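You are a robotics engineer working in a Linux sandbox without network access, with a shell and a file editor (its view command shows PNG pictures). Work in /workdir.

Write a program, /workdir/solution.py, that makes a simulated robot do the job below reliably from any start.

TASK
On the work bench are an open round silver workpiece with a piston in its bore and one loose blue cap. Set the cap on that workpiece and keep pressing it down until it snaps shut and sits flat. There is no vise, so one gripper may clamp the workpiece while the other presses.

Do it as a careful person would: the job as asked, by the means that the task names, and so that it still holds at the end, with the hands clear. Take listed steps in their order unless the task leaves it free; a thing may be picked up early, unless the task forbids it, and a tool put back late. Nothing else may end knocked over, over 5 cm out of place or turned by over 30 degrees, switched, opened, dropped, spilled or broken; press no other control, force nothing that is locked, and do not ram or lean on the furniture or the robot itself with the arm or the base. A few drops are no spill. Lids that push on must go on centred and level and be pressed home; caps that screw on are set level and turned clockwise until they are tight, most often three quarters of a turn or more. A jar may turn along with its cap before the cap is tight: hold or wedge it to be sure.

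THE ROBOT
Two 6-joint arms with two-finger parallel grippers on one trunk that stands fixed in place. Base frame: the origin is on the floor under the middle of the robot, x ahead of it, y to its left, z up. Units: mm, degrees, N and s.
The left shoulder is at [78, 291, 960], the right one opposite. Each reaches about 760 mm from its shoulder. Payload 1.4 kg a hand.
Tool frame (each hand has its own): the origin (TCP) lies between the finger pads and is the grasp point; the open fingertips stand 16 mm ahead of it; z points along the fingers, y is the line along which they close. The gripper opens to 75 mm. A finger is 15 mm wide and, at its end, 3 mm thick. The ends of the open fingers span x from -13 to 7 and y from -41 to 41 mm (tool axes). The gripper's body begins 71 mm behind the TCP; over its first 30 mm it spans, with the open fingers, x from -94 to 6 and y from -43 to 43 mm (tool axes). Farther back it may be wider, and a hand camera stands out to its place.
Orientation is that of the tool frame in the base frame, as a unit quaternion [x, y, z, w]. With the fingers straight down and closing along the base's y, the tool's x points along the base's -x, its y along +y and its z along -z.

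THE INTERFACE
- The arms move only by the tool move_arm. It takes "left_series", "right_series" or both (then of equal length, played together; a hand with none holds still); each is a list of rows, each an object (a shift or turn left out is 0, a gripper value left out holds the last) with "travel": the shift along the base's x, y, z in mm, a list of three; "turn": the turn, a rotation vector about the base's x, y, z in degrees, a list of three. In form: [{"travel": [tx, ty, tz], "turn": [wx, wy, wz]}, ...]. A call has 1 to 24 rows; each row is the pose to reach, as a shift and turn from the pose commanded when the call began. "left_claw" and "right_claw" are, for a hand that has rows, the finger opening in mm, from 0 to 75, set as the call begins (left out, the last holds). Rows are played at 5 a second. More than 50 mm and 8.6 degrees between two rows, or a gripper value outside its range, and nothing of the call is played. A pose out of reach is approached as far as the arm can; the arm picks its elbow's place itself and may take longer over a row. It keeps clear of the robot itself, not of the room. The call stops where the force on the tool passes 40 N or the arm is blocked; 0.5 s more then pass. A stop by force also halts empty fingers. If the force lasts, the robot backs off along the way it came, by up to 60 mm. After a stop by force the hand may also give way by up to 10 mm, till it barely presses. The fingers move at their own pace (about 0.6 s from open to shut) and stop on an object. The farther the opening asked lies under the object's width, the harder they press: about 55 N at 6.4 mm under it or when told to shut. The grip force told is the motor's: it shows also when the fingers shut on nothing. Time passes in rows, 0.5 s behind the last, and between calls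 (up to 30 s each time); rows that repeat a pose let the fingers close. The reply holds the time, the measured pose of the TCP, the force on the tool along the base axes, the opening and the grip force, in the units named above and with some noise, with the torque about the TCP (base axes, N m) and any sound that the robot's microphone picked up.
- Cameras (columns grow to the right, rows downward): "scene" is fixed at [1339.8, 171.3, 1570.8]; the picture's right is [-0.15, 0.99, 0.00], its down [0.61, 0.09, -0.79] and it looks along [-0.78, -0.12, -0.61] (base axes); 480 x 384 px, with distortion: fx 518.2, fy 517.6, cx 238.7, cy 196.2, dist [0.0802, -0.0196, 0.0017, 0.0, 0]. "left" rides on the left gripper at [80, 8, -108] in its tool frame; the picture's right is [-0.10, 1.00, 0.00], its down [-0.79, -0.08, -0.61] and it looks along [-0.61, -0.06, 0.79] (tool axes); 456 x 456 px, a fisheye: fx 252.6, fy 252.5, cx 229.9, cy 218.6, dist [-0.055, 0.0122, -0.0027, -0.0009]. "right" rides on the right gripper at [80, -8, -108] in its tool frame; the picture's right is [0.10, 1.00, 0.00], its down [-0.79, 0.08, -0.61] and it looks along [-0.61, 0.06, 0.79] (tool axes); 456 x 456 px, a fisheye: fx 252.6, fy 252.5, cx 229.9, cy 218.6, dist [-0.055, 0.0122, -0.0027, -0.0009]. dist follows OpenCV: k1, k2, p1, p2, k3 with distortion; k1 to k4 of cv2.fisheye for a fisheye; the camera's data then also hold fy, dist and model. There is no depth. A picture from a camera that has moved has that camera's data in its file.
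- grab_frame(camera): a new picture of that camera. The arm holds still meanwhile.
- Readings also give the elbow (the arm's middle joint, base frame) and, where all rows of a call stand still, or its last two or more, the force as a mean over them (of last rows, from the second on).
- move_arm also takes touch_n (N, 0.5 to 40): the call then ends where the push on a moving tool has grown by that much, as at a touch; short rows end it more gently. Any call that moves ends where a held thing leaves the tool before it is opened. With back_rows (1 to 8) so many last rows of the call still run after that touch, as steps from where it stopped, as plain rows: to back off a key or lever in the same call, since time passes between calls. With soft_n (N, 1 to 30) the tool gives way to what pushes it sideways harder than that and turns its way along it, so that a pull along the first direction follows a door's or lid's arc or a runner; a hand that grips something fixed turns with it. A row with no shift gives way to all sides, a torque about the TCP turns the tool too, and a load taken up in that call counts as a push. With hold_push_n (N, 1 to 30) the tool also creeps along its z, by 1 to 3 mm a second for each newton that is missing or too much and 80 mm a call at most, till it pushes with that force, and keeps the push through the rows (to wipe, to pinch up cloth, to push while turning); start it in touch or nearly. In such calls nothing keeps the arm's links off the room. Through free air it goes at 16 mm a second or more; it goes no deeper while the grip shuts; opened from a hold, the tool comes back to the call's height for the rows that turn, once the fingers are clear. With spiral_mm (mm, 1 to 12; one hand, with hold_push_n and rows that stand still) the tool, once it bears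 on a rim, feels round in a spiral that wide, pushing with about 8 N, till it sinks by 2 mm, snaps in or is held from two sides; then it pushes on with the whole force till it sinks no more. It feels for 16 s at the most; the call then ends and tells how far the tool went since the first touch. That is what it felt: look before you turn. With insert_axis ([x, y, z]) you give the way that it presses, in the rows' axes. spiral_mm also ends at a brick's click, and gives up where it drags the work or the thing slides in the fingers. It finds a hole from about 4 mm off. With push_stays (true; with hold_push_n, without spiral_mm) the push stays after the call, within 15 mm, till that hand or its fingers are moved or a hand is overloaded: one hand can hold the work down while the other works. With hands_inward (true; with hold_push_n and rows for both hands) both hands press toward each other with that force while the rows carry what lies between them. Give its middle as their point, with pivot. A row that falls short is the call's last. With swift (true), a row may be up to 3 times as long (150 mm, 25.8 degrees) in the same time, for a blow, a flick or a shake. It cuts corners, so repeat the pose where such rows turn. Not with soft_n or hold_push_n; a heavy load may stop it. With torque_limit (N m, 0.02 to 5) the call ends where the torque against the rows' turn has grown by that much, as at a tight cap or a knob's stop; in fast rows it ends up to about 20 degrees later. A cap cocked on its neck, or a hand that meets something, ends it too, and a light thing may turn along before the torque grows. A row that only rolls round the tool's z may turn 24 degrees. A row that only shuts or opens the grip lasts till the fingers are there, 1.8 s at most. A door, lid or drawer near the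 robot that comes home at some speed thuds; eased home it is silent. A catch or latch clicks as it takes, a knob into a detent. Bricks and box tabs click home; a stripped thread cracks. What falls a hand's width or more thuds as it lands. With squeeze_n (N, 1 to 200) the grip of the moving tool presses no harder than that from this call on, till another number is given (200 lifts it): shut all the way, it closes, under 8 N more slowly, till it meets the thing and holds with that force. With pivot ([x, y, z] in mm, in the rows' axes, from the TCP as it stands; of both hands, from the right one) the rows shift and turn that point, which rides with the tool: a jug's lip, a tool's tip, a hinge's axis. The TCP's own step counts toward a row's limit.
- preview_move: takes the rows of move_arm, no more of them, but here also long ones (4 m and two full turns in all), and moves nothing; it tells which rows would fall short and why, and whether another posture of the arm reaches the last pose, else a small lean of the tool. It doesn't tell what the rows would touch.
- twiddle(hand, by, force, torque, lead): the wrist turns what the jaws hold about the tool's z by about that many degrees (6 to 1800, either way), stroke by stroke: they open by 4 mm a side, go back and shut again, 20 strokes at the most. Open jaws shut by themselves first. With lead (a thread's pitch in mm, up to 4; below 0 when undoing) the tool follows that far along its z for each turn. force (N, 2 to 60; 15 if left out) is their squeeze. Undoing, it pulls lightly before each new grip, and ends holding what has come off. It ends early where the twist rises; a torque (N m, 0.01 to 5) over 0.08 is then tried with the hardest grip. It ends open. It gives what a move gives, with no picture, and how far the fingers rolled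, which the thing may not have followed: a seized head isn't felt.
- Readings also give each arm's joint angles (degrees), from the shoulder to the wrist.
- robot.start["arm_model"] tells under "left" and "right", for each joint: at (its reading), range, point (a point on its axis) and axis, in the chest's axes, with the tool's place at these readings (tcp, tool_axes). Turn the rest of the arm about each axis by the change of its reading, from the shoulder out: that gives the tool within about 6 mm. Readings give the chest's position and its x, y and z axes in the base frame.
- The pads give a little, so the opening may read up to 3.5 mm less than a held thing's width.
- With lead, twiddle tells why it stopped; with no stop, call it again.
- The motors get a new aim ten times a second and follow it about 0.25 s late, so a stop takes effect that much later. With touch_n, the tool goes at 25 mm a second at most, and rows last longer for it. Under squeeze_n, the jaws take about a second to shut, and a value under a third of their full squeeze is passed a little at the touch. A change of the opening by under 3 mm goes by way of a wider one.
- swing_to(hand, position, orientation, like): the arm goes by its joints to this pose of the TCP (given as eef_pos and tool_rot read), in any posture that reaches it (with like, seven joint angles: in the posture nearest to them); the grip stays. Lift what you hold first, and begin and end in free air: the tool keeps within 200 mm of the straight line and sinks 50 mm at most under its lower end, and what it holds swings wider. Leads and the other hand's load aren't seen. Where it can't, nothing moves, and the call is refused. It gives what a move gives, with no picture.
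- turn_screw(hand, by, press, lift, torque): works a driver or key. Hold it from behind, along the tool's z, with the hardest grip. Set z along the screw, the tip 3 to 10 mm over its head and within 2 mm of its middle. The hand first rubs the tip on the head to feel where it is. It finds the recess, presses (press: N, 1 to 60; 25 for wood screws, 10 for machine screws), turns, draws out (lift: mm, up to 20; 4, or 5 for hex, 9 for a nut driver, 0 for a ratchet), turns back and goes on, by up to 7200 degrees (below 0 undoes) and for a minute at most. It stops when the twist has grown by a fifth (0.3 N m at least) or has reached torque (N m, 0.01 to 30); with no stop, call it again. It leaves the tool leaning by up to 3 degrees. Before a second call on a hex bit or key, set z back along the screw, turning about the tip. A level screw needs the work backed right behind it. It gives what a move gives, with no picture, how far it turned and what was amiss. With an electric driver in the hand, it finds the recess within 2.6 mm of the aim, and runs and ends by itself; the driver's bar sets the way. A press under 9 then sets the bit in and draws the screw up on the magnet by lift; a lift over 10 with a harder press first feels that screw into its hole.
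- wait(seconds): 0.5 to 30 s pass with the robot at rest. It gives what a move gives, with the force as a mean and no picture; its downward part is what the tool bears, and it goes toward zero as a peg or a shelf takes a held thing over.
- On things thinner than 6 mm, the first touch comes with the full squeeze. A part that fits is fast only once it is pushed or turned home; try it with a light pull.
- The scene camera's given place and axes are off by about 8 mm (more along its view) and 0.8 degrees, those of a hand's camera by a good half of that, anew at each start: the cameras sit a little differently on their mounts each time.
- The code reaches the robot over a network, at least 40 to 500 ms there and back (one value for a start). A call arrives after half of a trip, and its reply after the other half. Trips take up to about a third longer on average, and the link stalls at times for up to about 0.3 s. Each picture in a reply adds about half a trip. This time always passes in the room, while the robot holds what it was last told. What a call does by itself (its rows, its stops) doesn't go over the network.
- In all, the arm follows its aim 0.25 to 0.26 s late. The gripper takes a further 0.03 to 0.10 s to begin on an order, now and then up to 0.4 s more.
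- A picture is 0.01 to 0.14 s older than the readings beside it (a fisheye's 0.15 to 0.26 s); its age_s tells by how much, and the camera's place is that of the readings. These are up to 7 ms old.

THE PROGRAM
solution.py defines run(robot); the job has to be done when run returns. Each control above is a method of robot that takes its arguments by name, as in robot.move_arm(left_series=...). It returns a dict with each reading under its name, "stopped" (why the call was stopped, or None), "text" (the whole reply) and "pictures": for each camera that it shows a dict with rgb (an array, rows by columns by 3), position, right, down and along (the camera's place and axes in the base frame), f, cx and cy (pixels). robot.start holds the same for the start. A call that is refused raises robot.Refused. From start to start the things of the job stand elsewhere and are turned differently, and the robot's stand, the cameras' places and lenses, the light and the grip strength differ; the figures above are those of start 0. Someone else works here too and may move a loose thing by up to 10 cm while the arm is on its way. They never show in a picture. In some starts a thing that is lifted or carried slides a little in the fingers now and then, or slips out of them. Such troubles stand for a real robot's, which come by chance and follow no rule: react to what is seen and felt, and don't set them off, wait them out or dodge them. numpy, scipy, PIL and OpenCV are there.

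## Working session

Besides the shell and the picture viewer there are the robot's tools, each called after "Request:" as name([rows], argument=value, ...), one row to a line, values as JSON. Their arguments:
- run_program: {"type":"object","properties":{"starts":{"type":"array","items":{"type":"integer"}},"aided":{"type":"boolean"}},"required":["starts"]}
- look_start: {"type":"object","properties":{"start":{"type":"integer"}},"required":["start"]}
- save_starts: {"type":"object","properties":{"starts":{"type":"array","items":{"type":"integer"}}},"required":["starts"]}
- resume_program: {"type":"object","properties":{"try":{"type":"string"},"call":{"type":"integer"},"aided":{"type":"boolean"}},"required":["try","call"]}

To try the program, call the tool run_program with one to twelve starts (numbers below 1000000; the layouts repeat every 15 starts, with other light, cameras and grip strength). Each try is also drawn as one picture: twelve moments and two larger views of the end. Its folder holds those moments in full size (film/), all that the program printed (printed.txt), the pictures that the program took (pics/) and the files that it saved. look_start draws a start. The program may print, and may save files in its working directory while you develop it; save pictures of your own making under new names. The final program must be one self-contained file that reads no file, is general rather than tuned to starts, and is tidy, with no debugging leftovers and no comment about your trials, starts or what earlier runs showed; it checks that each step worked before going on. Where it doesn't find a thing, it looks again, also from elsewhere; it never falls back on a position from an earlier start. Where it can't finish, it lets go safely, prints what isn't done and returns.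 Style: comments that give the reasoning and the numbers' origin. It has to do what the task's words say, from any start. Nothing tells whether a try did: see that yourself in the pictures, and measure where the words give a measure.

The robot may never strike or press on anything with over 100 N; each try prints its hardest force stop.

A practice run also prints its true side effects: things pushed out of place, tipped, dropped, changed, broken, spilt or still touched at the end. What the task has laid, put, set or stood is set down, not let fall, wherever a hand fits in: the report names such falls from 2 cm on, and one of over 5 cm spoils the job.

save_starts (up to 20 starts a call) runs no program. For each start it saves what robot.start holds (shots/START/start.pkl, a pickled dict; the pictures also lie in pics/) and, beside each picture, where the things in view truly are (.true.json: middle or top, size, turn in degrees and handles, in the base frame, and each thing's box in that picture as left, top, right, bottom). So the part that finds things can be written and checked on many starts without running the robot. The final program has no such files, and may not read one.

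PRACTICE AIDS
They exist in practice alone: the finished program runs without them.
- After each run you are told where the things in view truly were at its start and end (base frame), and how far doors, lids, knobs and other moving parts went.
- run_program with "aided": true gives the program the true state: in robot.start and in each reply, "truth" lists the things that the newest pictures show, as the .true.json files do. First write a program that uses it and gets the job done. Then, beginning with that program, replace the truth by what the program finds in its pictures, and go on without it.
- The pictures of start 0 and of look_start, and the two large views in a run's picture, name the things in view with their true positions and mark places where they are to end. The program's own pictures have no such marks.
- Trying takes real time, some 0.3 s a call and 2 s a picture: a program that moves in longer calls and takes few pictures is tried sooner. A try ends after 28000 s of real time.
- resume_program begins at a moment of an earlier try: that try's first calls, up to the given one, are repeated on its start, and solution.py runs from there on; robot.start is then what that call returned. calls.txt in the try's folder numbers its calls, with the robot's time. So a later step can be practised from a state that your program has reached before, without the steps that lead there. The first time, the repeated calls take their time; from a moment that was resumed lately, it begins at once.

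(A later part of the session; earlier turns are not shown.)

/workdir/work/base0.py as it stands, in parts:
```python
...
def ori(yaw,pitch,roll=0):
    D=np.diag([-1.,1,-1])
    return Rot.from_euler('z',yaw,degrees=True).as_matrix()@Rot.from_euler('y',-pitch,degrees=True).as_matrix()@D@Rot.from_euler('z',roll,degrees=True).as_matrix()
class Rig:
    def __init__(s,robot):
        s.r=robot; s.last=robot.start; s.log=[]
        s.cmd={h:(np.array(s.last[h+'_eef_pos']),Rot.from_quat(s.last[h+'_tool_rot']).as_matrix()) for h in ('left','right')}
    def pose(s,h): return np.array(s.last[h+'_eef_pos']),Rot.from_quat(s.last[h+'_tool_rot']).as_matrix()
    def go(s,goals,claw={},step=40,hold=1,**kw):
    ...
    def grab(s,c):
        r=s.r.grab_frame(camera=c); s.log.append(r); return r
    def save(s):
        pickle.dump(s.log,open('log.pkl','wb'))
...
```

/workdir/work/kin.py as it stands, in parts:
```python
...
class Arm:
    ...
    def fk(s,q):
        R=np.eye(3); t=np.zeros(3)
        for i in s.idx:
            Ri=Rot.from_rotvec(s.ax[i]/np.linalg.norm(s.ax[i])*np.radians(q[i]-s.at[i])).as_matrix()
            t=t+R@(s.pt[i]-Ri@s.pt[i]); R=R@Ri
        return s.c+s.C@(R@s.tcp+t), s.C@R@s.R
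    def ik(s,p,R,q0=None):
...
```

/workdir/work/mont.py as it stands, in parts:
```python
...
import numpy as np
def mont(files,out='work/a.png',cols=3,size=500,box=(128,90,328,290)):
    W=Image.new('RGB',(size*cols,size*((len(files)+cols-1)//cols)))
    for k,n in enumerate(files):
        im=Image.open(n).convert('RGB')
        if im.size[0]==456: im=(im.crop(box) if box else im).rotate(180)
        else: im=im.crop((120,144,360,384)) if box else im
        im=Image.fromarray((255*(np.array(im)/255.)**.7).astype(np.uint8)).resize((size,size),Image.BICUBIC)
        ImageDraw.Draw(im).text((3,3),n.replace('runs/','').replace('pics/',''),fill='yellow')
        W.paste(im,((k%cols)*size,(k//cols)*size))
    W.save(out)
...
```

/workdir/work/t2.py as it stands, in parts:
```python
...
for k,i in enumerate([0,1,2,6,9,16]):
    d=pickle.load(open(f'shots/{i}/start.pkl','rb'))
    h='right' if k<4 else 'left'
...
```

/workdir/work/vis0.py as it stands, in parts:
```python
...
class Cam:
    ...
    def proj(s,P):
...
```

```bash
cd /workdir; cat > work/t4.py <<'E'
import sys,re; sys.path.insert(0,'work')
from kin import *
np.set_printoptions(precision=2,suppress=True,linewidth=170)
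st=pickle.load(open('shots/3/start.pkl','rb')); a=Arm(st,'right')
def jac(q):
    p,R=a.fk(q); J=[]
    for i in a.idx:
        qq=q.copy(); qq[i]+=.01; pp,RR=a.fk(qq); J.append(np.r_[(pp-p)/1000,Rot.from_matrix(RR@R.T).as_rotvec()]/np.radians(.01))
    return np.array(J).T
num=lambda s:np.array([float(x) for x in re.findall(r'-?\d+\.?\d*',s)])
for l in open('runs/007_start3/printed.txt'):
    m=re.match(r't \S+ right cmd (\[.*?\]) err (\[.*?\]) rerr (\[.*?\]) F (\[.*?\]) .* q (\[.*?\])',l)
    if not m: continue
    c,e,re_,F,q=[num(x) for x in m.groups()]
    p,R=a.fk(q)
    # command as it was really given: the resumed run began 0.5,0.5,-5.7 off its command
    qc,err=a.ik(p-e-[.5,.5,-5.7],Rot.from_rotvec(-(re_+[0,.2,-.4]),degrees=True).as_matrix()@R,q)
    tau=jac(q)[:3].T@(-F)
    print(F,'dq',(qc-q)[a.idx],'tau',tau,'k',tau[1:4]/np.radians(qc-q)[[1,3,4]])
E
python3 work/t4.py; cat work/base0.py work/vis0.py > solution.py; cat >> solution.py <<'E'
def run(robot):
    g=Rig(robot)
    p0,R0=g.cmd['right']
    first=True
    for r in (560,600,640,680,700,720,740,760):
        res=[]
        for z in (802,830,880):
            lo,hi=0,85
            for it in range(6):
                pit=(lo+hi)/2
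                P=np.array([60+r*np.cos(.4),-300+r*np.sin(.4),z]); R=ori(np.degrees(.4),pit)
                a=robot.preview_move(right_series=[{'travel':(P-p0).tolist(),'turn':Rot.from_matrix(R@R0.T).as_rotvec(degrees=True).tolist()}])
                if r==640 and z==802 and it<3: print(pit,a)
                ok='short' not in a['text']
                if ok: hi=pit
                else: lo=pit
            res.append(round(hi,1))
        print(r,res)
    # camera against the bench
    R=ori(10,68)
    g.go({'right':(np.array([720,-190,900.]),R)})
    g.go({'right':(np.array([720,-190,850.]),R)})
    for k in range(10):
        r=g.go({'right':(g.cmd['right'][0]-[0,0,5],R)})
        c=Cam(g.grab('right')['pictures']['right']); print('   tcp',r['right_eef_pos'],'cam',c.pos)
    g.grab('scene'); g.save()
E
```

```text
[-8.5 -5.4 -2.2] dq [ 0.1   0.95 -1.14  0.47  0.35  0.36] tau [-0.21 -2.24 -2.92 -2.42  0.06 -0.01] k [-135.65  146.56 -293.71]
[-3.1 -2.3  0.5] dq [ 0.14  1.   -0.67  0.01  0.38  0.26] tau [ 0.1  -0.1  -0.65 -0.78 -0.02  0.01] k [   -5.48    55.51 -7790.29]
[-0.1 -0.3  0.3] dq [ 0.12  0.92 -0.29 -0.07  0.41  0.34] tau [ 0.12  0.15  0.05 -0.02 -0.03  0.01] k [  9.6  -10.55  16.3 ]
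[0.8 1.6 1.9] dq [ 0.14  0.78 -0.26 -0.11  0.33  0.29] tau [-0.54  1.33  1.06  0.55  0.15 -0.04] k [  97.93 -236.4  -295.11]
[-2.2 -1.4  1.2] dq [ 0.15  0.82 -0.32 -0.17  0.39  0.27] tau [-0.05  0.41 -0.17 -0.43  0.01 -0.  ] k [ 28.48  31.17 144.96]
[-1.2 -2.   1.7] dq [ 0.11  0.98 -0.49 -0.08  0.32  0.28] tau [ 0.61  0.76  0.12 -0.26 -0.16  0.04] k [ 44.63 -14.04 194.73]
[-1.2 -1.5  1. ] dq [ 0.08  1.03 -0.53 -0.    0.25  0.28] tau [ 0.35  0.37 -0.08 -0.28 -0.09  0.02] k [   20.56     8.15 37527.04]
[ 1.1 -0.7  1.5] dq [ 0.11  1.09 -0.3  -0.09  0.36  0.24] tau [ 0.75  0.98  0.67  0.28 -0.2   0.05] k [  51.28 -126.81 -180.23]
[-0.4 -0.6  2.1] dq [ 0.1   1.03 -0.01 -0.25  0.43  0.43] tau [ 0.17  1.18  0.61  0.1  -0.04  0.01] k [   65.58 -6934.44   -22.73]
[1.4 0.7 2.8] dq [0.09 1.58 0.46 0.18 0.35 0.34] tau [ 0.13  1.92  1.42  0.67 -0.04  0.01] k [ 69.62 176.63 212.93]
[-0.4 -1.2  5.8] dq [0.03 2.22 0.77 0.62 0.18 0.28] tau [ 0.49  3.44  1.94  0.52 -0.13  0.03] k [ 88.88 144.12  48.58]
[-0.6 -0.9  6. ] dq [0.04 2.67 1.22 1.3  0.19 0.28] tau [ 0.26  3.6   2.04  0.59 -0.07  0.02] k [77.08 96.24 25.93]
[-0.5 -0.2  6.9] dq [0.04 3.39 1.05 2.54 0.18 0.29] tau [-0.08  4.27  2.54  0.85  0.02 -0.01] k [ 71.99 138.3   19.16]
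[-3.9 -3.3  8.4] dq [0.06 3.83 1.52 3.08 0.25 0.39] tau [ 0.34  4.64  2.07  0.2  -0.09  0.02] k [69.38 78.05  3.76]
[-3.2 -2.8  8.9] dq [0.06 4.38 1.67 3.93 0.3  0.22] tau [ 0.33  5.12  2.52  0.51 -0.08  0.02] k [66.93 86.61  7.43]
[-4.3 -2.7  9.5] dq [0.01 4.66 1.99 5.17 0.14 0.3 ] tau [-0.14  5.45  2.62  0.52  0.03 -0.01] k [67.08 75.45  5.77]
[-4.7 -3.5 11. ] dq [-0.04  5.16  2.3   5.8   0.03  0.2 ] tau [ 0.15  6.37  3.1   0.68 -0.04  0.01] k [70.67 77.35  6.71]
[-5.7 -4.1 11.7] dq [0.01 5.64 2.33 7.09 0.06 0.23] tau [ 0.11  6.73  3.19  0.68 -0.03  0.01] k [68.39 78.28  5.49]
```

Request:
run_program(starts=[3])

```text
start 3: the program ran to its end; ended at 92 s after 167 calls; force stops 0; side effects: none; picture: runs/008_start3/film.png
truly, at the start (base frame, mm): capped workpiece middle [573.0, 50.0, 797.0], turned -90.0 degrees; fitted piston middle [573.0, 50.0, 800.0], turned -170.0 degrees; cap middle [610.0, -80.0, 791.0], turned -90.0 degrees
truly, at the end (base frame, mm): capped workpiece middle [573.0, 50.0, 797.0], turned -90.0 degrees; hex key middle [810.0, -160.0, 787.0], turned -70.0 degrees; piston middle [812.0, -278.0, 798.0], turned -90.0 degrees; cap middle [610.0, -80.0, 791.0], turned -90.0 degrees; piston middle [826.0, -314.0, 798.0], turned -90.0 degrees; piston middle [872.0, -284.0, 798.0], turned -90.0 degrees; piston tray middle [845.0, -330.0, 793.0], turned -90.0 degrees; piston middle [809.0, -370.0, 798.0], turned -90.0 degrees; cross screwdriver middle [903.0, -90.0, 800.0], turned -86.0 degrees; sponge middle [793.0, 20.0, 801.0]; piston middle [877.0, -345.0, 798.0], turned -90.0 degrees; piston middle [851.0, -376.0, 798.0], turned -90.0 degrees; fitted piston middle [573.0, 50.0, 800.0], turned -170.0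 degrees; steel parts dish middle [828.0, 150.0, 806.0], turned -90.0 degrees; cap tray middle [855.0, -520.0, 793.0], turned -90.0 degrees; cap middle [970.0, -460.0, 813.0], turned -90.0 degrees
truly, parts that move: cap press ram slides from 0 (shut) to 95 (open) mm: 0 at the start, 0 to 0 on the way, 0 at the end; main switch turns from 0 (shut) to 90 (open) degrees: 90 at the start, 90 to 90 on the way, 90 at the end
, 66.4, 67.7]
760 [78.4, 75.7, 75.7]
t 69.4 right cmd [ 720. -190.  900.] err [-2.2  2.6  3.2] rerr [0.1 0.3 0.1] F [0.1, 1.4, 0.9] w 74.9 0.2 q [9.6, 51.3, 0.0, 73.5, -12.6, 89.5, 0.0] None
t 71.0 right cmd [ 720. -190.  850.] err [1.9 2.8 9.8] rerr [ 0.3 -0.7  0.3] F [0.9, 0.4, 2.0] w 74.9 0.1 q [9.5, 56.5, 0.0, 75.0, -20.3, 89.3, 0.0] None
t 72.3 right cmd [ 720. -190.  845.] err [1.2 2.7 9.2] rerr [ 0.3 -0.6  0.1] F [1.3, 0.5, 1.1] w 74.9 0.0 q [9.5, 57.0, 0.0, 75.4, -21.1, 89.3, 0.0] None
   tcp [721.2, -187.3, 854.2] cam [ 594.6 -216.4  818.6]
t 74.3 right cmd [ 720. -190.  840.] err [ 1.4  2.5 10.2] rerr [ 0.3 -0.6  0.1] F [0.0, 0.4, 1.7] w 74.9 0.1 q [9.5, 57.6, 0.0, 75.4, -21.7, 89.3, -0.1] None
   tcp [721.4, -187.5, 850.2] cam [ 594.9 -216.6  814.5]
t 76.4 right cmd [ 720. -190.  835.] err [0.8 2.5 8.4] rerr [ 0.3 -0.4  0.1] F [0.0, -0.3, 1.2] w 74.9 0.0 q [9.5, 58.3, 0.0, 75.5, -22.3, 89.3, 0.0] None
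   tcp [720.8, -187.5, 843.4] cam [ 594.3 -216.6  808.2]
t 78.4 right cmd [ 720. -190.  830.] err [1.1 2.5 9.2] rerr [ 0.3 -0.5  0.1] F [-0.7, 0.5, 2.5] w 74.9 0.1 q [9.5, 58.9, 0.0, 75.6, -23.1, 89.3, -0.1] None
   tcp [721.1, -187.5, 839.2] cam [ 594.8 -216.3  803.9]
t 80.5 right cmd [ 720. -190.  825.] err [ 1.3  2.5 10. ] rerr [ 0.3 -0.5  0.1] F [-1.9, 0.8, 4.4] w 74.9 0.0 q [9.5, 59.4, 0.0, 75.6, -23.6, 89.3, -0.1] None
   tcp [721.3, -187.5, 835.0] cam [ 594.7 -216.9  799.8]
t 82.5 right cmd [ 720. -190.  820.] err [ 1.3  2.5 14.8] rerr [ 0.3 -0.5  0.1] F [-4.1, -0.4, 4.7] w 74.9 0.0 q [9.5, 59.4, 0.0, 75.6, -23.6, 89.3, -0.1] None
   tcp [721.3, -187.5, 834.8] cam [ 594.7 -216.9  799.5]
t 84.5 right cmd [ 720. -190.  815.] err [ 1.8  2.5 20.5] rerr [ 0.3 -0.9  0.1] F [-5.1, 0.2, 5.7] w 74.9 0.1 q [9.5, 59.5, 0.0, 75.6, -24.1, 89.3, -0.1] None
   tcp [721.8, -187.5, 835.5] cam [ 595.8 -216.6  799.2]
t 86.6 right cmd [ 720. -190.  810.] err [ 1.9  2.4 25.1] rerr [ 0.3 -0.9  0.1] F [-7.2, -1.5, 8.5] w 74.9 0.1 q [9.5, 59.6, 0.0, 75.6, -24.1, 89.3, -0.1] None
   tcp [721.9, -187.6, 835.1] cam [ 595.8 -216.7  798.9]
t 88.6 right cmd [ 720. -190.  805.] err [ 2.1  2.3 29.7] rerr [ 0.3 -0.9  0.1] F [-11.2, -1.1, 10.7] w 74.9 0.1 q [9.5, 59.6, 0.0, 75.5, -24.1, 89.3, -0.1] None
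   tcp [722.1, -187.7, 834.7] cam [ 595.9 -216.7  798.9]
t 90.7 right cmd [ 720. -190.  800.] err [ 4.2  3.  35.8] rerr [ 0.4 -1.4  0. ] F [-11.4, -1.1, 13.1] w 74.9 0.0 q [9.5, 60.0, 0.0, 75.0, -24.4, 89.3, -0.1] None
   tcp [724.2, -187.0, 835.8] cam [ 598.3 -215.8  798.9]
```

```bash
cd /workdir; head -11 runs/008_start3/printed.txt | cut -c1-420; python3 -c "
import sys; sys.path.insert(0,'work')
from kin import *
np.set_printoptions(precision=1,suppress=True,linewidth=150)
a=Arm(pickle.load(open('shots/3/start.pkl','rb')),'right')
import re
for l in open('runs/008_start3/printed.txt'):
    m=re.match(r'(\d+) \[(.*)\]',l)
    if m:
        r=int(m[1]); 
        for z,p in zip((802,830,880),eval(m[2])):
            q,e=a.ik(np.array([60+r*np.cos(.4),-300+r*np.sin(.4),z]),ori(np.degrees(.4),p)); print(r,z,p,q[[1,3,4]],round(e,1),end=' | ')
        print()
"
```

```text
560 [17.3, 18.6, 22.6]
600 [26.6, 27.9, 30.5]
42.5 {'stopped': None, 'text': 'every row is in reach', 'every row is in reach': '', 'pictures': {}}
21.25 {'stopped': None, 'text': "right hand would fall short: row 1 (row 1: the arm can't take that pose from this posture; short by 108.0 mm and 9.0 degrees; no clear posture reaches the last pose from here; it does with the tool turned by [12.0, -28.0, 0.0] degrees about the base axes)", 'right hand would fall short': "row 1 (row 1: the arm can't take that pose from this posture; short by 108.0 mm and 9.0 degrees; 
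31.875 {'stopped': None, 'text': 'right hand would fall short: row 1 (row 1: the arm is stretched; short by 36.0 mm and 3.0 degrees; no clear posture reaches the last pose from here; it does with the tool turned by [6.0, -14.0, 0.0] degrees about the base axes)', 'right hand would fall short': 'row 1 (row 1: the arm is stretched; short by 36.0 mm and 3.0 degrees; no clear posture reaches the last pose from here; it d
640 [35.9, 37.2, 39.8]
680 [46.5, 47.8, 50.5]
700 [53.1, 53.1, 54.5]
720 [58.4, 59.8, 61.1]
740 [66.4, 66.4, 67.7]
760 [78.4, 75.7, 75.7]
560 802 17.3 [80.6 13.8 68.2] 1.1 | 560 830 18.6 [77.5 13.8 70. ] 1.0 | 560 880 22.6 [66.3 25.3 65.7] 0.0 | 
600 802 26.6 [81.5 13.8 58. ] 1.1 | 600 830 27.9 [78.5 13.8 59.7] 0.6 | 600 880 30.5 [73.3 13.8 62.3] 1.5 | 
640 802 35.9 [83.1 13.8 47. ] 1.9 | 640 830 37.2 [80.2 13.8 48.7] 1.0 | 640 880 39.8 [75.1 13.8 51.2] 1.0 | 
680 802 46.5 [85.7 13.8 33.9] 1.2 | 680 830 47.8 [80.3 19.1 32.9] 0.0 | 680 880 50.5 [72.7 24.6 32.2] 0.0 | 
700 802 53.1 [83.5 22.2 21.2] 0.0 | 700 830 53.1 [84.5 13.8 28.6] 0.5 | 700 880 54.5 [79.5 13.8 32. ] 2.2 | 
720 802 58.4 [89.5 13.8 18.2] 2.0 | 720 830 59.8 [83.6 20.3 16.3] 0.0 | 720 880 61.1 [81.7 13.8 23.4] 0.2 | 
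740 802 66.4 [92.4 13.8  7.3] 1.6 | 740 830 66.4 [89.3 13.8 10.4] 1.2 | 740 880 67.7 [84.3 13.8 14.2] 0.8 | 
760 802 78.4 [97.4 13.8 -9.6] 1.6 | 760 830 75.7 [93.2 13.8 -2.8] 2.5 | 760 880 75.7 [87.6 13.8  2.8] 2.2 | 
```

```bash
cd /workdir; cat > work/t5.py <<'E'
exec(open('work/base0.py').read()); exec(open('work/vis0.py').read())
from PIL import Image, ImageDraw
def sample(img,uv): return map_coordinates(img,[uv[...,1],uv[...,0]],order=1,mode='nearest')
def edges(g,a):
    # g: x0, ztip, thick, x1, k (slant), m (outer slope), 
    x0,zt,th,x1,k,m=g; out=[]
    for s in (1,-1):
        A=np.array([x0,s*(a+th),zt]);B=np.array([x0,s*a,zt]);C=np.array([x1,s*a,zt])
        out+=[(A,A+[0,s*m*22,-22],12,s,1),(B,A,2,s,1),(C,B,4,s,1),(C+[-k*20,0,-20],C,12,s,1)]
    return out
def pts(c,p,R,g,d,a):
    U=[];N=[]
    for P,Q,n,s,_ in edges(g,a):
        t=(np.arange(n)+.5)/n
        X=P+t[:,None]*(Q-P)-d[:3]
        X=Rot.from_rotvec(d[3:],degrees=True).apply(X)
        u=c.proj(p+X@R.T); v=c.proj(p+(X+(Q-P)*.01)@R.T)-u; v/=np.linalg.norm(v,axis=1)[:,None]
        U.append(u);N.append(s*np.c_[v[:,1],-v[:,0]])
    return np.concatenate(U),np.concatenate(N)
g=np.array([6,16,3,-4,.5,.25]); D=[]
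for i in range(20):
    d=pickle.load(open(f'shots/{i}/start.pkl','rb'))
    for h in ('right','left'):
        c=Cam(d['pictures'][h]); R=Rot.from_quat(d[h+'_tool_rot']).as_matrix()
        p=c.pos-R@[80,8 if h=='left' else -8,-108]
        L=np.log(gaussian_filter(c.rgb.astype(float).mean(2),.6)+8)
        U,N=pts(c,p,R,g,np.zeros(6),37.5); off=[]
        for sl in (slice(0,30),slice(30,60)):
            sh=np.stack(np.meshgrid(np.arange(-20,21),np.arange(-20,21)),-1).reshape(-1,1,2)
            sc=np.clip(sample(L,U[sl]+sh+1.5*N[sl])-sample(L,U[sl]+sh-1.5*N[sl]),-.25,.25).mean(1)
            off.append(np.repeat(sh[sc.argmax()],30,0))
        T=U+np.concatenate(off)
        dd=least_squares(lambda x:(pts(c,p,R,g,np.r_[x,0,0,0],37.5)[0]-T).ravel(),np.zeros(3)).x
        D.append([c,p,R,L,np.r_[dd,0,0,0],h])
for it in range(5):
    obs=[]
    for c,p,R,L,dd,h in D:
        U,N=pts(c,p,R,g,dd,37.5); s=np.arange(-2.5,2.6,.1)
        I=gaussian_filter(c.rgb.astype(float).mean(2),.5)
        X=U[:,None]+s[None,:,None]*N[:,None]; gr=sample(I,X+.6*N[:,None])-sample(I,X-.6*N[:,None])
        obs.append((U+s[gr.argmax(1)][:,None]*N,N,np.clip(gr.max(1)/8,0,1)))
    def res(k,g,dd):
        c,p,R=D[k][:3]; T,N,w=obs[k]
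        return np.r_[w*((pts(c,p,R,g,dd,37.5)[0]-T)*N).sum(1)/.3,dd[:3]/3,dd[3:]/.4]
    from scipy.sparse import lil_matrix
    S=lil_matrix((66*40,6+240)); S[:,:6]=1
    for k in range(40): S[66*k:66*k+66,6+6*k:12+6*k]=1
    s=least_squares(lambda x:np.concatenate([res(k,x[:6],x[6+6*k:12+6*k]) for k in range(40)]),np.r_[g,np.concatenate([d[4] for d in D])],jac_sparsity=S,loss='soft_l1',max_nfev=25)
    g=s.x[:6]
    for k in range(40): D[k][4]=s.x[6+6*k:12+6*k]
    print(np.round(g,2).tolist(),np.sqrt(np.mean(s.fun**2))*.3)
dd=np.array([d[4] for d in D]); print(dd[::2].mean(0),dd[1::2].mean(0),dd.std(0),np.abs(dd).max(0))
W=Image.new('RGB',(1600,800))
for k,j in enumerate([0,5,12,33]):
    c,p,R,L,dd,h=D[j]
    im=Image.fromarray((255*(c.rgb/255.)**.6).astype(np.uint8)).crop((130,160,330,260)).resize((800,400),Image.BICUBIC); dr=ImageDraw.Draw(im)
    for u in (pts(c,p,R,g,dd,37.5)[0]+.5-[130,160])*4: dr.ellipse([u[0]-1,u[1]-1,u[0]+1,u[1]+1],fill='red')
    W.paste(im,((k%2)*800,(k//2)*400))
W.save('work/a.png')
E
time python3 work/t5.py
```

```text
[6.62, 15.28, 2.83, -4.44, 0.75, 0.18] 0.5207414639541503
[6.53, 15.36, 2.72, -5.28, 0.78, 0.18] 0.4574407959009864
[6.35, 15.43, 2.7, -5.58, 0.78, 0.18] 0.4531202553976831
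[6.07, 15.55, 2.71, -5.89, 0.77, 0.18] 0.45259345034722187
[5.98, 15.57, 2.71, -5.98, 0.78, 0.18] 0.4511112269430325
[ 2.   0.8 -1.7  0.4  0.1  0. ] [ 0.8 -0.  -0.5  0.5 -0.1  0. ] [6.2 3.1 6.3 0.5 0.4 0.7] [19.6  8.1 22.6  2.6  1.1  2.9]
real	0m42.118s
user	0m41.719s
sys	0m0.283s
```

View /workdir/work/a.png

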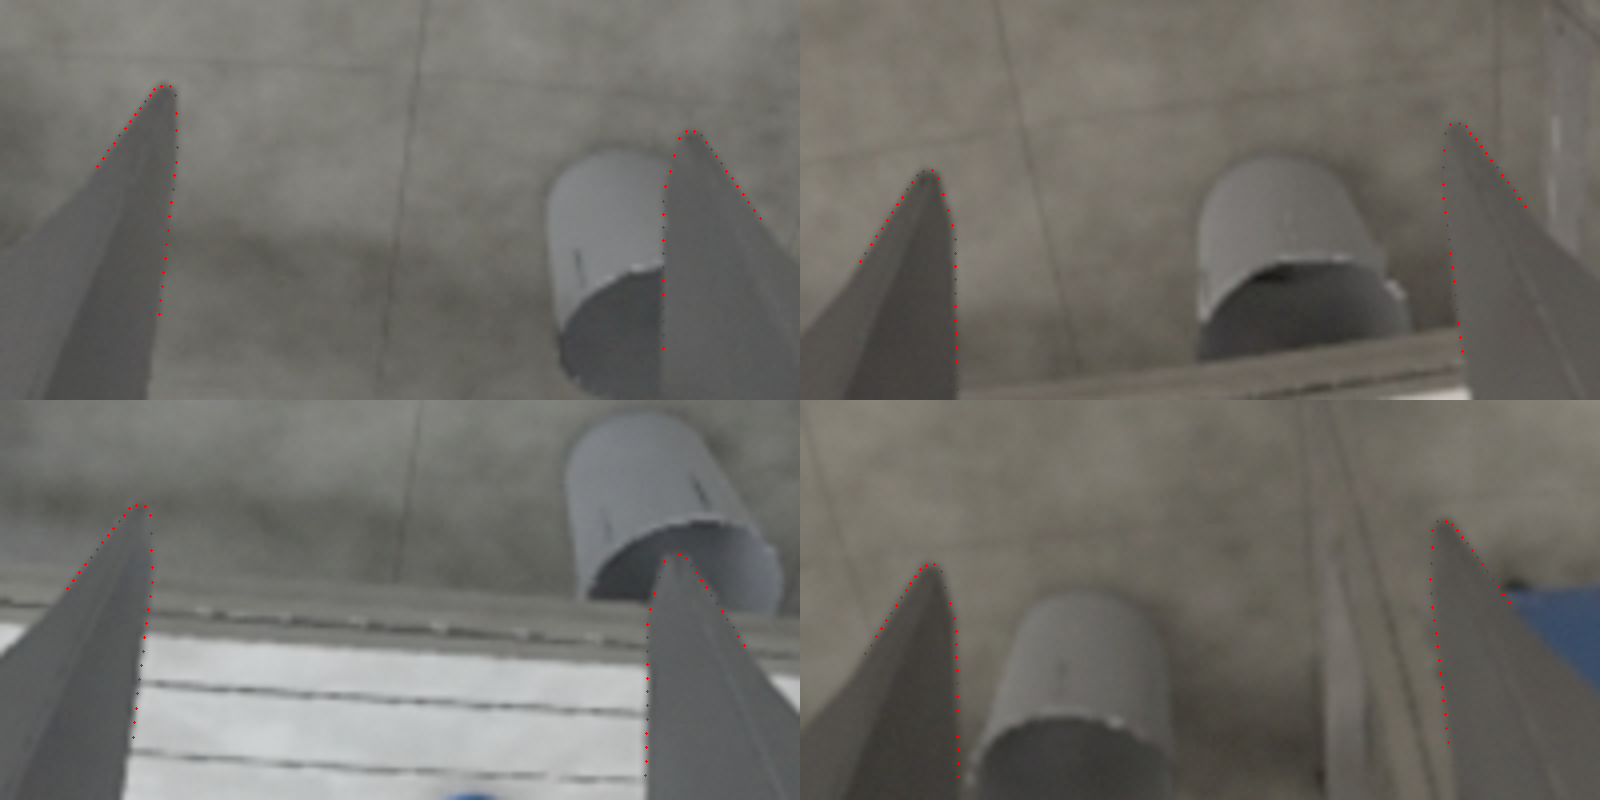

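```bash
cd /workdir; cat > work/p0_head.py <<'E'
"""Set the blue cap on the silver workpiece and press it home."""
import cv2
import numpy as np
from scipy.ndimage import gaussian_filter, map_coordinates
from scipy.optimize import least_squares
from scipy.spatial.transform import Rotation

UP = np.array([0.0, 0.0, 1.0])
E
cat > work/p2_motion.py <<'E'


# ---------------------------------------------------------------- moving

JOINTS = [0, 1, 3, 4, 5, 6]      # the readings hold a dummy third joint
# Measured on the arms: how far a joint trails its aim while it slides (degrees),
# and how stiffly it is pulled toward that aim (N m per radian).
JOINT_PLAY = np.radians([0.24, 0.8, 0.6, 0.45, 0.35, 0.3])
JOINT_STIFFNESS = np.array([80.0, 80.0, 80.0, 10.0, 10.0, 10.0])
ROW_MM, ROW_DEG, MAX_ROWS = 42.0, 7.0, 24     # inside move_arm's 50 mm and 8.6 degrees a row
ELBOW_RESERVE = 6.0              # mm short of a straight elbow, where the arm still steers well


def unit(v):
    return v / np.linalg.norm(v, axis=-1, keepdims=True)


def level(v):
    """The horizontal part of a vector."""
    return np.array([v[0], v[1], 0.0])


def turn(rotvec):
    return Rotation.from_rotvec(rotvec).as_matrix()


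def turn_between(start, end):
    return Rotation.from_matrix(end @ start.T).as_rotvec()


def pose_gap(start, end):
    return np.r_[end[0] - start[0], turn_between(start[1], end[1])]


def shifted(pose, step):
    return pose[0] + step[:3], turn(step[3:]) @ pose[1]


class Arm:
    """One arm: its kinematics, its last readings and the pose it was last told to take."""

    def __init__(self, side, start):
        self.side = side
        model = start["arm_model"][side]
        chest, axes = np.array(start["chest position"]), np.array(start["chest axes"])
        self.at = np.radians(model["at"])[JOINTS]
        self.points = chest + np.array(model["point"])[JOINTS] @ axes
        self.axes = unit(np.array(model["axis"])[JOINTS] @ axes)
        self.tool = (chest + np.array(model["tcp"]) @ axes,
                     Rotation.from_matrix((np.array(model["tool_axes"]) @ axes).T).as_matrix())
        self.foot, shoulder, elbow, wrist = self.points[:4]
        self.shoulder = np.linalg.norm(level(shoulder - self.foot)), shoulder[2]
        self.span = np.linalg.norm(elbow - shoulder) + np.linalg.norm(wrist - elbow)
        from_wrist = self.tool[0] - wrist
        along = from_wrist @ self.tool[1][:, 2]
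        self.hand = np.sqrt(from_wrist @ from_wrist - along ** 2), along
        self.outward = np.array([0.0, np.sign(self.foot[1]), 0.0])
        self.read(start)
        self.aim = self.home = self.pose

    def read(self, reply):
        self.pose = (np.array(reply[self.side + "_eef_pos"]),
                     Rotation.from_quat(reply[self.side + "_tool_rot"]).as_matrix())
        self.angles = np.radians(reply[self.side + "_joint angles"])[JOINTS]
        self.force = np.array(reply[self.side + "_force"])
        self.opening = reply[self.side + "_grip_width"]

    def forward(self, angles):
        """The tool's pose at these joint angles, and its Jacobian (mm and radians)."""
        spin, shift, lines = np.eye(3), np.zeros(3), []
        for point, axis, angle in zip(self.points, self.axes, angles - self.at):
            lines.append((spin @ point + shift, spin @ axis))
            step = turn(axis * angle)
            shift, spin = shift + spin @ (point - step @ point), spin @ step
        tcp = spin @ self.tool[0] + shift
        jacobian = np.array([np.r_[np.cross(axis, tcp - point), axis] for point, axis in lines]).T
        return (tcp, spin @ self.tool[1]), jacobian

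    def heading(self, place):
        return unit(level(place - self.foot))

    def attitude(self, place, lean):
        """Fingers pointing away from the arm's foot, leaning that many degrees out of the
        vertical, and closing along a horizontal line."""
        ahead, lean = self.heading(place), np.radians(lean)
        z = ahead * np.sin(lean) - UP * np.cos(lean)
        y = np.cross(UP, ahead)
        return np.column_stack([np.cross(y, z), y, z])

    def overreach(self, place, lean):
        """By how many mm the wrist would lie beyond comfortable reach (below 0: within it)."""
        wrist = place - self.attitude(place, lean) @ [self.hand[0], 0.0, self.hand[1]]
        out = (wrist - self.foot) @ self.heading(place) - self.shoulder[0]
        return np.hypot(out, wrist[2] - self.shoulder[1]) - self.span + ELBOW_RESERVE

    def lean_for(self, place, least):
        """The steepest attitude, from `least` degrees on, in which the TCP gets there."""
        return next((lean for lean in np.arange(least, 80.0, 0.5)
                     if self.overreach(place, lean) <= 0), 80.0)

    def drawn_in(self, place, lean):
        """The place, drawn toward the arm's foot as far as that attitude demands."""
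        while self.overreach(place, lean) > 0.1:
            place = place - self.heading(place) * self.overreach(place, lean)
        return place

    def aim_past_friction(self, goal):
        """The aim that lets the arm come to rest at a nearby goal: each joint that has to
        move is told to go further by its play, or by what it trails already if that is more."""
        jacobian = self.forward(self.angles)[1]
        way = np.linalg.solve(jacobian, pose_gap(self.pose, goal))
        trailing = np.linalg.solve(jacobian, pose_gap(self.pose, self.aim))
        sense = np.sign(way)
        ahead = sense * np.clip(sense * trailing, JOINT_PLAY, 2.5 * JOINT_PLAY)
        # Under a tenth of a degree the way is mostly rounding in the readings.
        share = np.clip(np.abs(way) / np.radians(0.1), 0.0, 1.0)
        held = np.clip(trailing, -JOINT_PLAY, JOINT_PLAY)
        return shifted(goal, jacobian @ (share * ahead + (1 - share) * held))

    def spring_for(self, newtons):
        """The step from the present pose to the aim at which the soft joints press straight
        down with this force. An aim plainly below the tool would also shove it outward."""
        pose, jacobian = self.forward(self.angles)
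        torques = jacobian[:3].T @ (-UP * newtons) / 1000.0
        return pose_gap(pose, self.forward(self.angles + torques / JOINT_STIFFNESS)[0])


class Rig:
    """Both arms behind move_arm, addressed by absolute poses."""

    def __init__(self, robot):
        self.robot = robot
        self.arms = [Arm(side, robot.start) for side in ("right", "left")]
        self.heard = []

    def other(self, arm):
        return self.arms[arm is self.arms[0]]

    def move(self, aims, claws=None, row_mm=ROW_MM, rest=1, loaded=False, **options):
        """Take the aims of the arms in `aims` straight to new poses; False if that was stopped."""
        gaps = {arm: pose_gap(arm.aim, aim) for arm, aim in aims.items()}
        rows = max(max(np.linalg.norm(gap[:3]) / row_mm, np.degrees(np.linalg.norm(gap[3:])) / ROW_DEG)
                   for gap in gaps.values())
        rows = max(1, int(np.ceil(rows)))
        if rows + rest > MAX_ROWS:
            halfway = {arm: shifted(arm.aim, gap / 2) for arm, gap in gaps.items()}
            return (self.move(halfway, claws, row_mm, 0, loaded, **options)
                    and self.move(aims, claws, row_mm, rest, loaded, **options))
        shares = np.minimum(np.arange(1, rows + rest + 1) / rows, 1.0)
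        for arm, gap in gaps.items():
            options[arm.side + "_series"] = [
                {"travel": (gap[:3] * s).tolist(), "turn": np.degrees(gap[3:] * s).tolist()} for s in shares]
        for arm, opening in (claws or {}).items():
            options[arm.side + "_claw"] = float(opening)
        reply = self.robot.move_arm(**options)
        self.heard += [line for line in reply["text"].splitlines() if line.startswith("heard")]
        for arm in self.arms:
            arm.read(reply)
        for arm, aim in aims.items():
            # Friction leaves a free arm up to 20 mm and 2 degrees off its aim. More than that,
            # or a stop, means that the robot has cut the aim back to about where the tool is.
            miss = pose_gap(arm.pose, aim)
            astray = np.linalg.norm(miss[:3]) > 28 or np.degrees(np.linalg.norm(miss[3:])) > 3.5
            arm.aim = arm.pose if reply["stopped"] or (astray and not loaded) else aim
        dbg_move(self, aims, reply)  # DEV
        return not reply["stopped"]

    def settle(self, arm, goal, within=(0.7, 1.0), tries=4):
        """Bring the tool to a nearby goal, within so many mm (sideways, in height)."""
        for _ in range(tries):
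            miss = goal[0] - arm.pose[0]
            if np.linalg.norm(miss[:2]) < within[0] and abs(miss[2]) < within[1]:
                return
            self.move({arm: arm.aim_past_friction(goal)}, row_mm=10.0)
E
cat > work/dev.py <<'E'

import pickle
np.set_printoptions(precision=1,suppress=True,linewidth=170)
LOG=[]
def dbg_move(rig,aims,reply):
    extra=[l[:200] for l in reply['text'].split('\n') if not l.startswith(('left_','right_','chest','t:','left joints','right joints'))]
    for a,aim in aims.items():
        g=pose_gap(aim,a.pose)
        print('  t %.1f'%reply['t'],a.side,'at',a.pose[0],'err',g[:3],np.degrees(g[3:]),'F',a.force,'w',a.opening,'q',np.degrees(a.angles[1:4]),reply['stopped'] or '',extra or '')
def truth(r,name,near=None):
    L=[np.array(t['centre']) for t in r.get('truth',[]) if t['name']==name and t['centre'][1]>-330 and t['centre'][0]<880]
    return L[0] if L else None
def dbg_pic(rig,tag,name,reply,**kw):
    LOG.append(dict(tag=tag,name=name,pic=reply['pictures'][name],truth=[t for t in reply.get('truth',[]) if t['name'] in('cap','capped workpiece')],poses={a.side:(a.pose,a.opening) for a in rig.arms},**kw))
def dbg_save(): pickle.dump(LOG,open('log.pkl','wb'))
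E
cat work/p0_head.py work/p2_motion.py work/dev.py > solution.py; cat >> solution.py <<'E'
def run(robot):
    g=Rig(robot); R,L=g.arms
    S=dict(cap=truth(robot.start,'cap'),wp=truth(robot.start,'capped workpiece'))
    if S['cap'] is None: S['cap']=S['wp']+[10,-170,-6]
    def snap(tag,cams):
        for c in cams:
            r=robot.grab_frame(camera=c); dbg_pic(g,tag,c,r)
            for k,n in (('cap','cap'),('wp','capped workpiece')):
                t=truth(r,n)
                if t is not None:
                    if np.linalg.norm(t-S[k])>2: print('MOVED',tag,k,S[k],t)
                    S[k]=t
    def at(a,p,least=38):
        lean=min(a.lean_for(p,least),62); p=a.drawn_in(p,lean); return p,a.attitude(p,lean)
    for c in ('scene','left','right'): dbg_pic(g,'start',c,robot.start)
    look=lambda a,p: at(a,p-a.heading(p)*60+a.outward*20+UP*130,30)
    g.move({R:look(R,S['cap']),L:look(L,S['wp'])}); snap('look',('scene','left','right'))
    obs=lambda a: at(a,S['wp']+[-15,0,62]+a.outward*130,45)
    g.move({R:at(R,S['cap']+UP*50),L:obs(L)},{L:0}); snap('overcap',('left','right'))
    g.move({R:at(R,S['cap']+UP*35)}); snap('nearcap',('right',))
    g.move({R:at(R,S['cap']+UP*75)})
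    g.move({R:at(R,S['wp']+UP*60)}); snap('Rover',('scene','left','right'))
    g.move({R:at(R,S['wp']+UP*38)}); snap('Rnear',('right',))
    g.move({R:obs(R),L:at(L,S['wp']+UP*60)},{R:0,L:75}); snap('Lover',('left','right'))
    g.move({L:at(L,S['wp']+UP*38)}); snap('Lnear',('left',))
    dbg_save()
E
```

```text
(no output)
```

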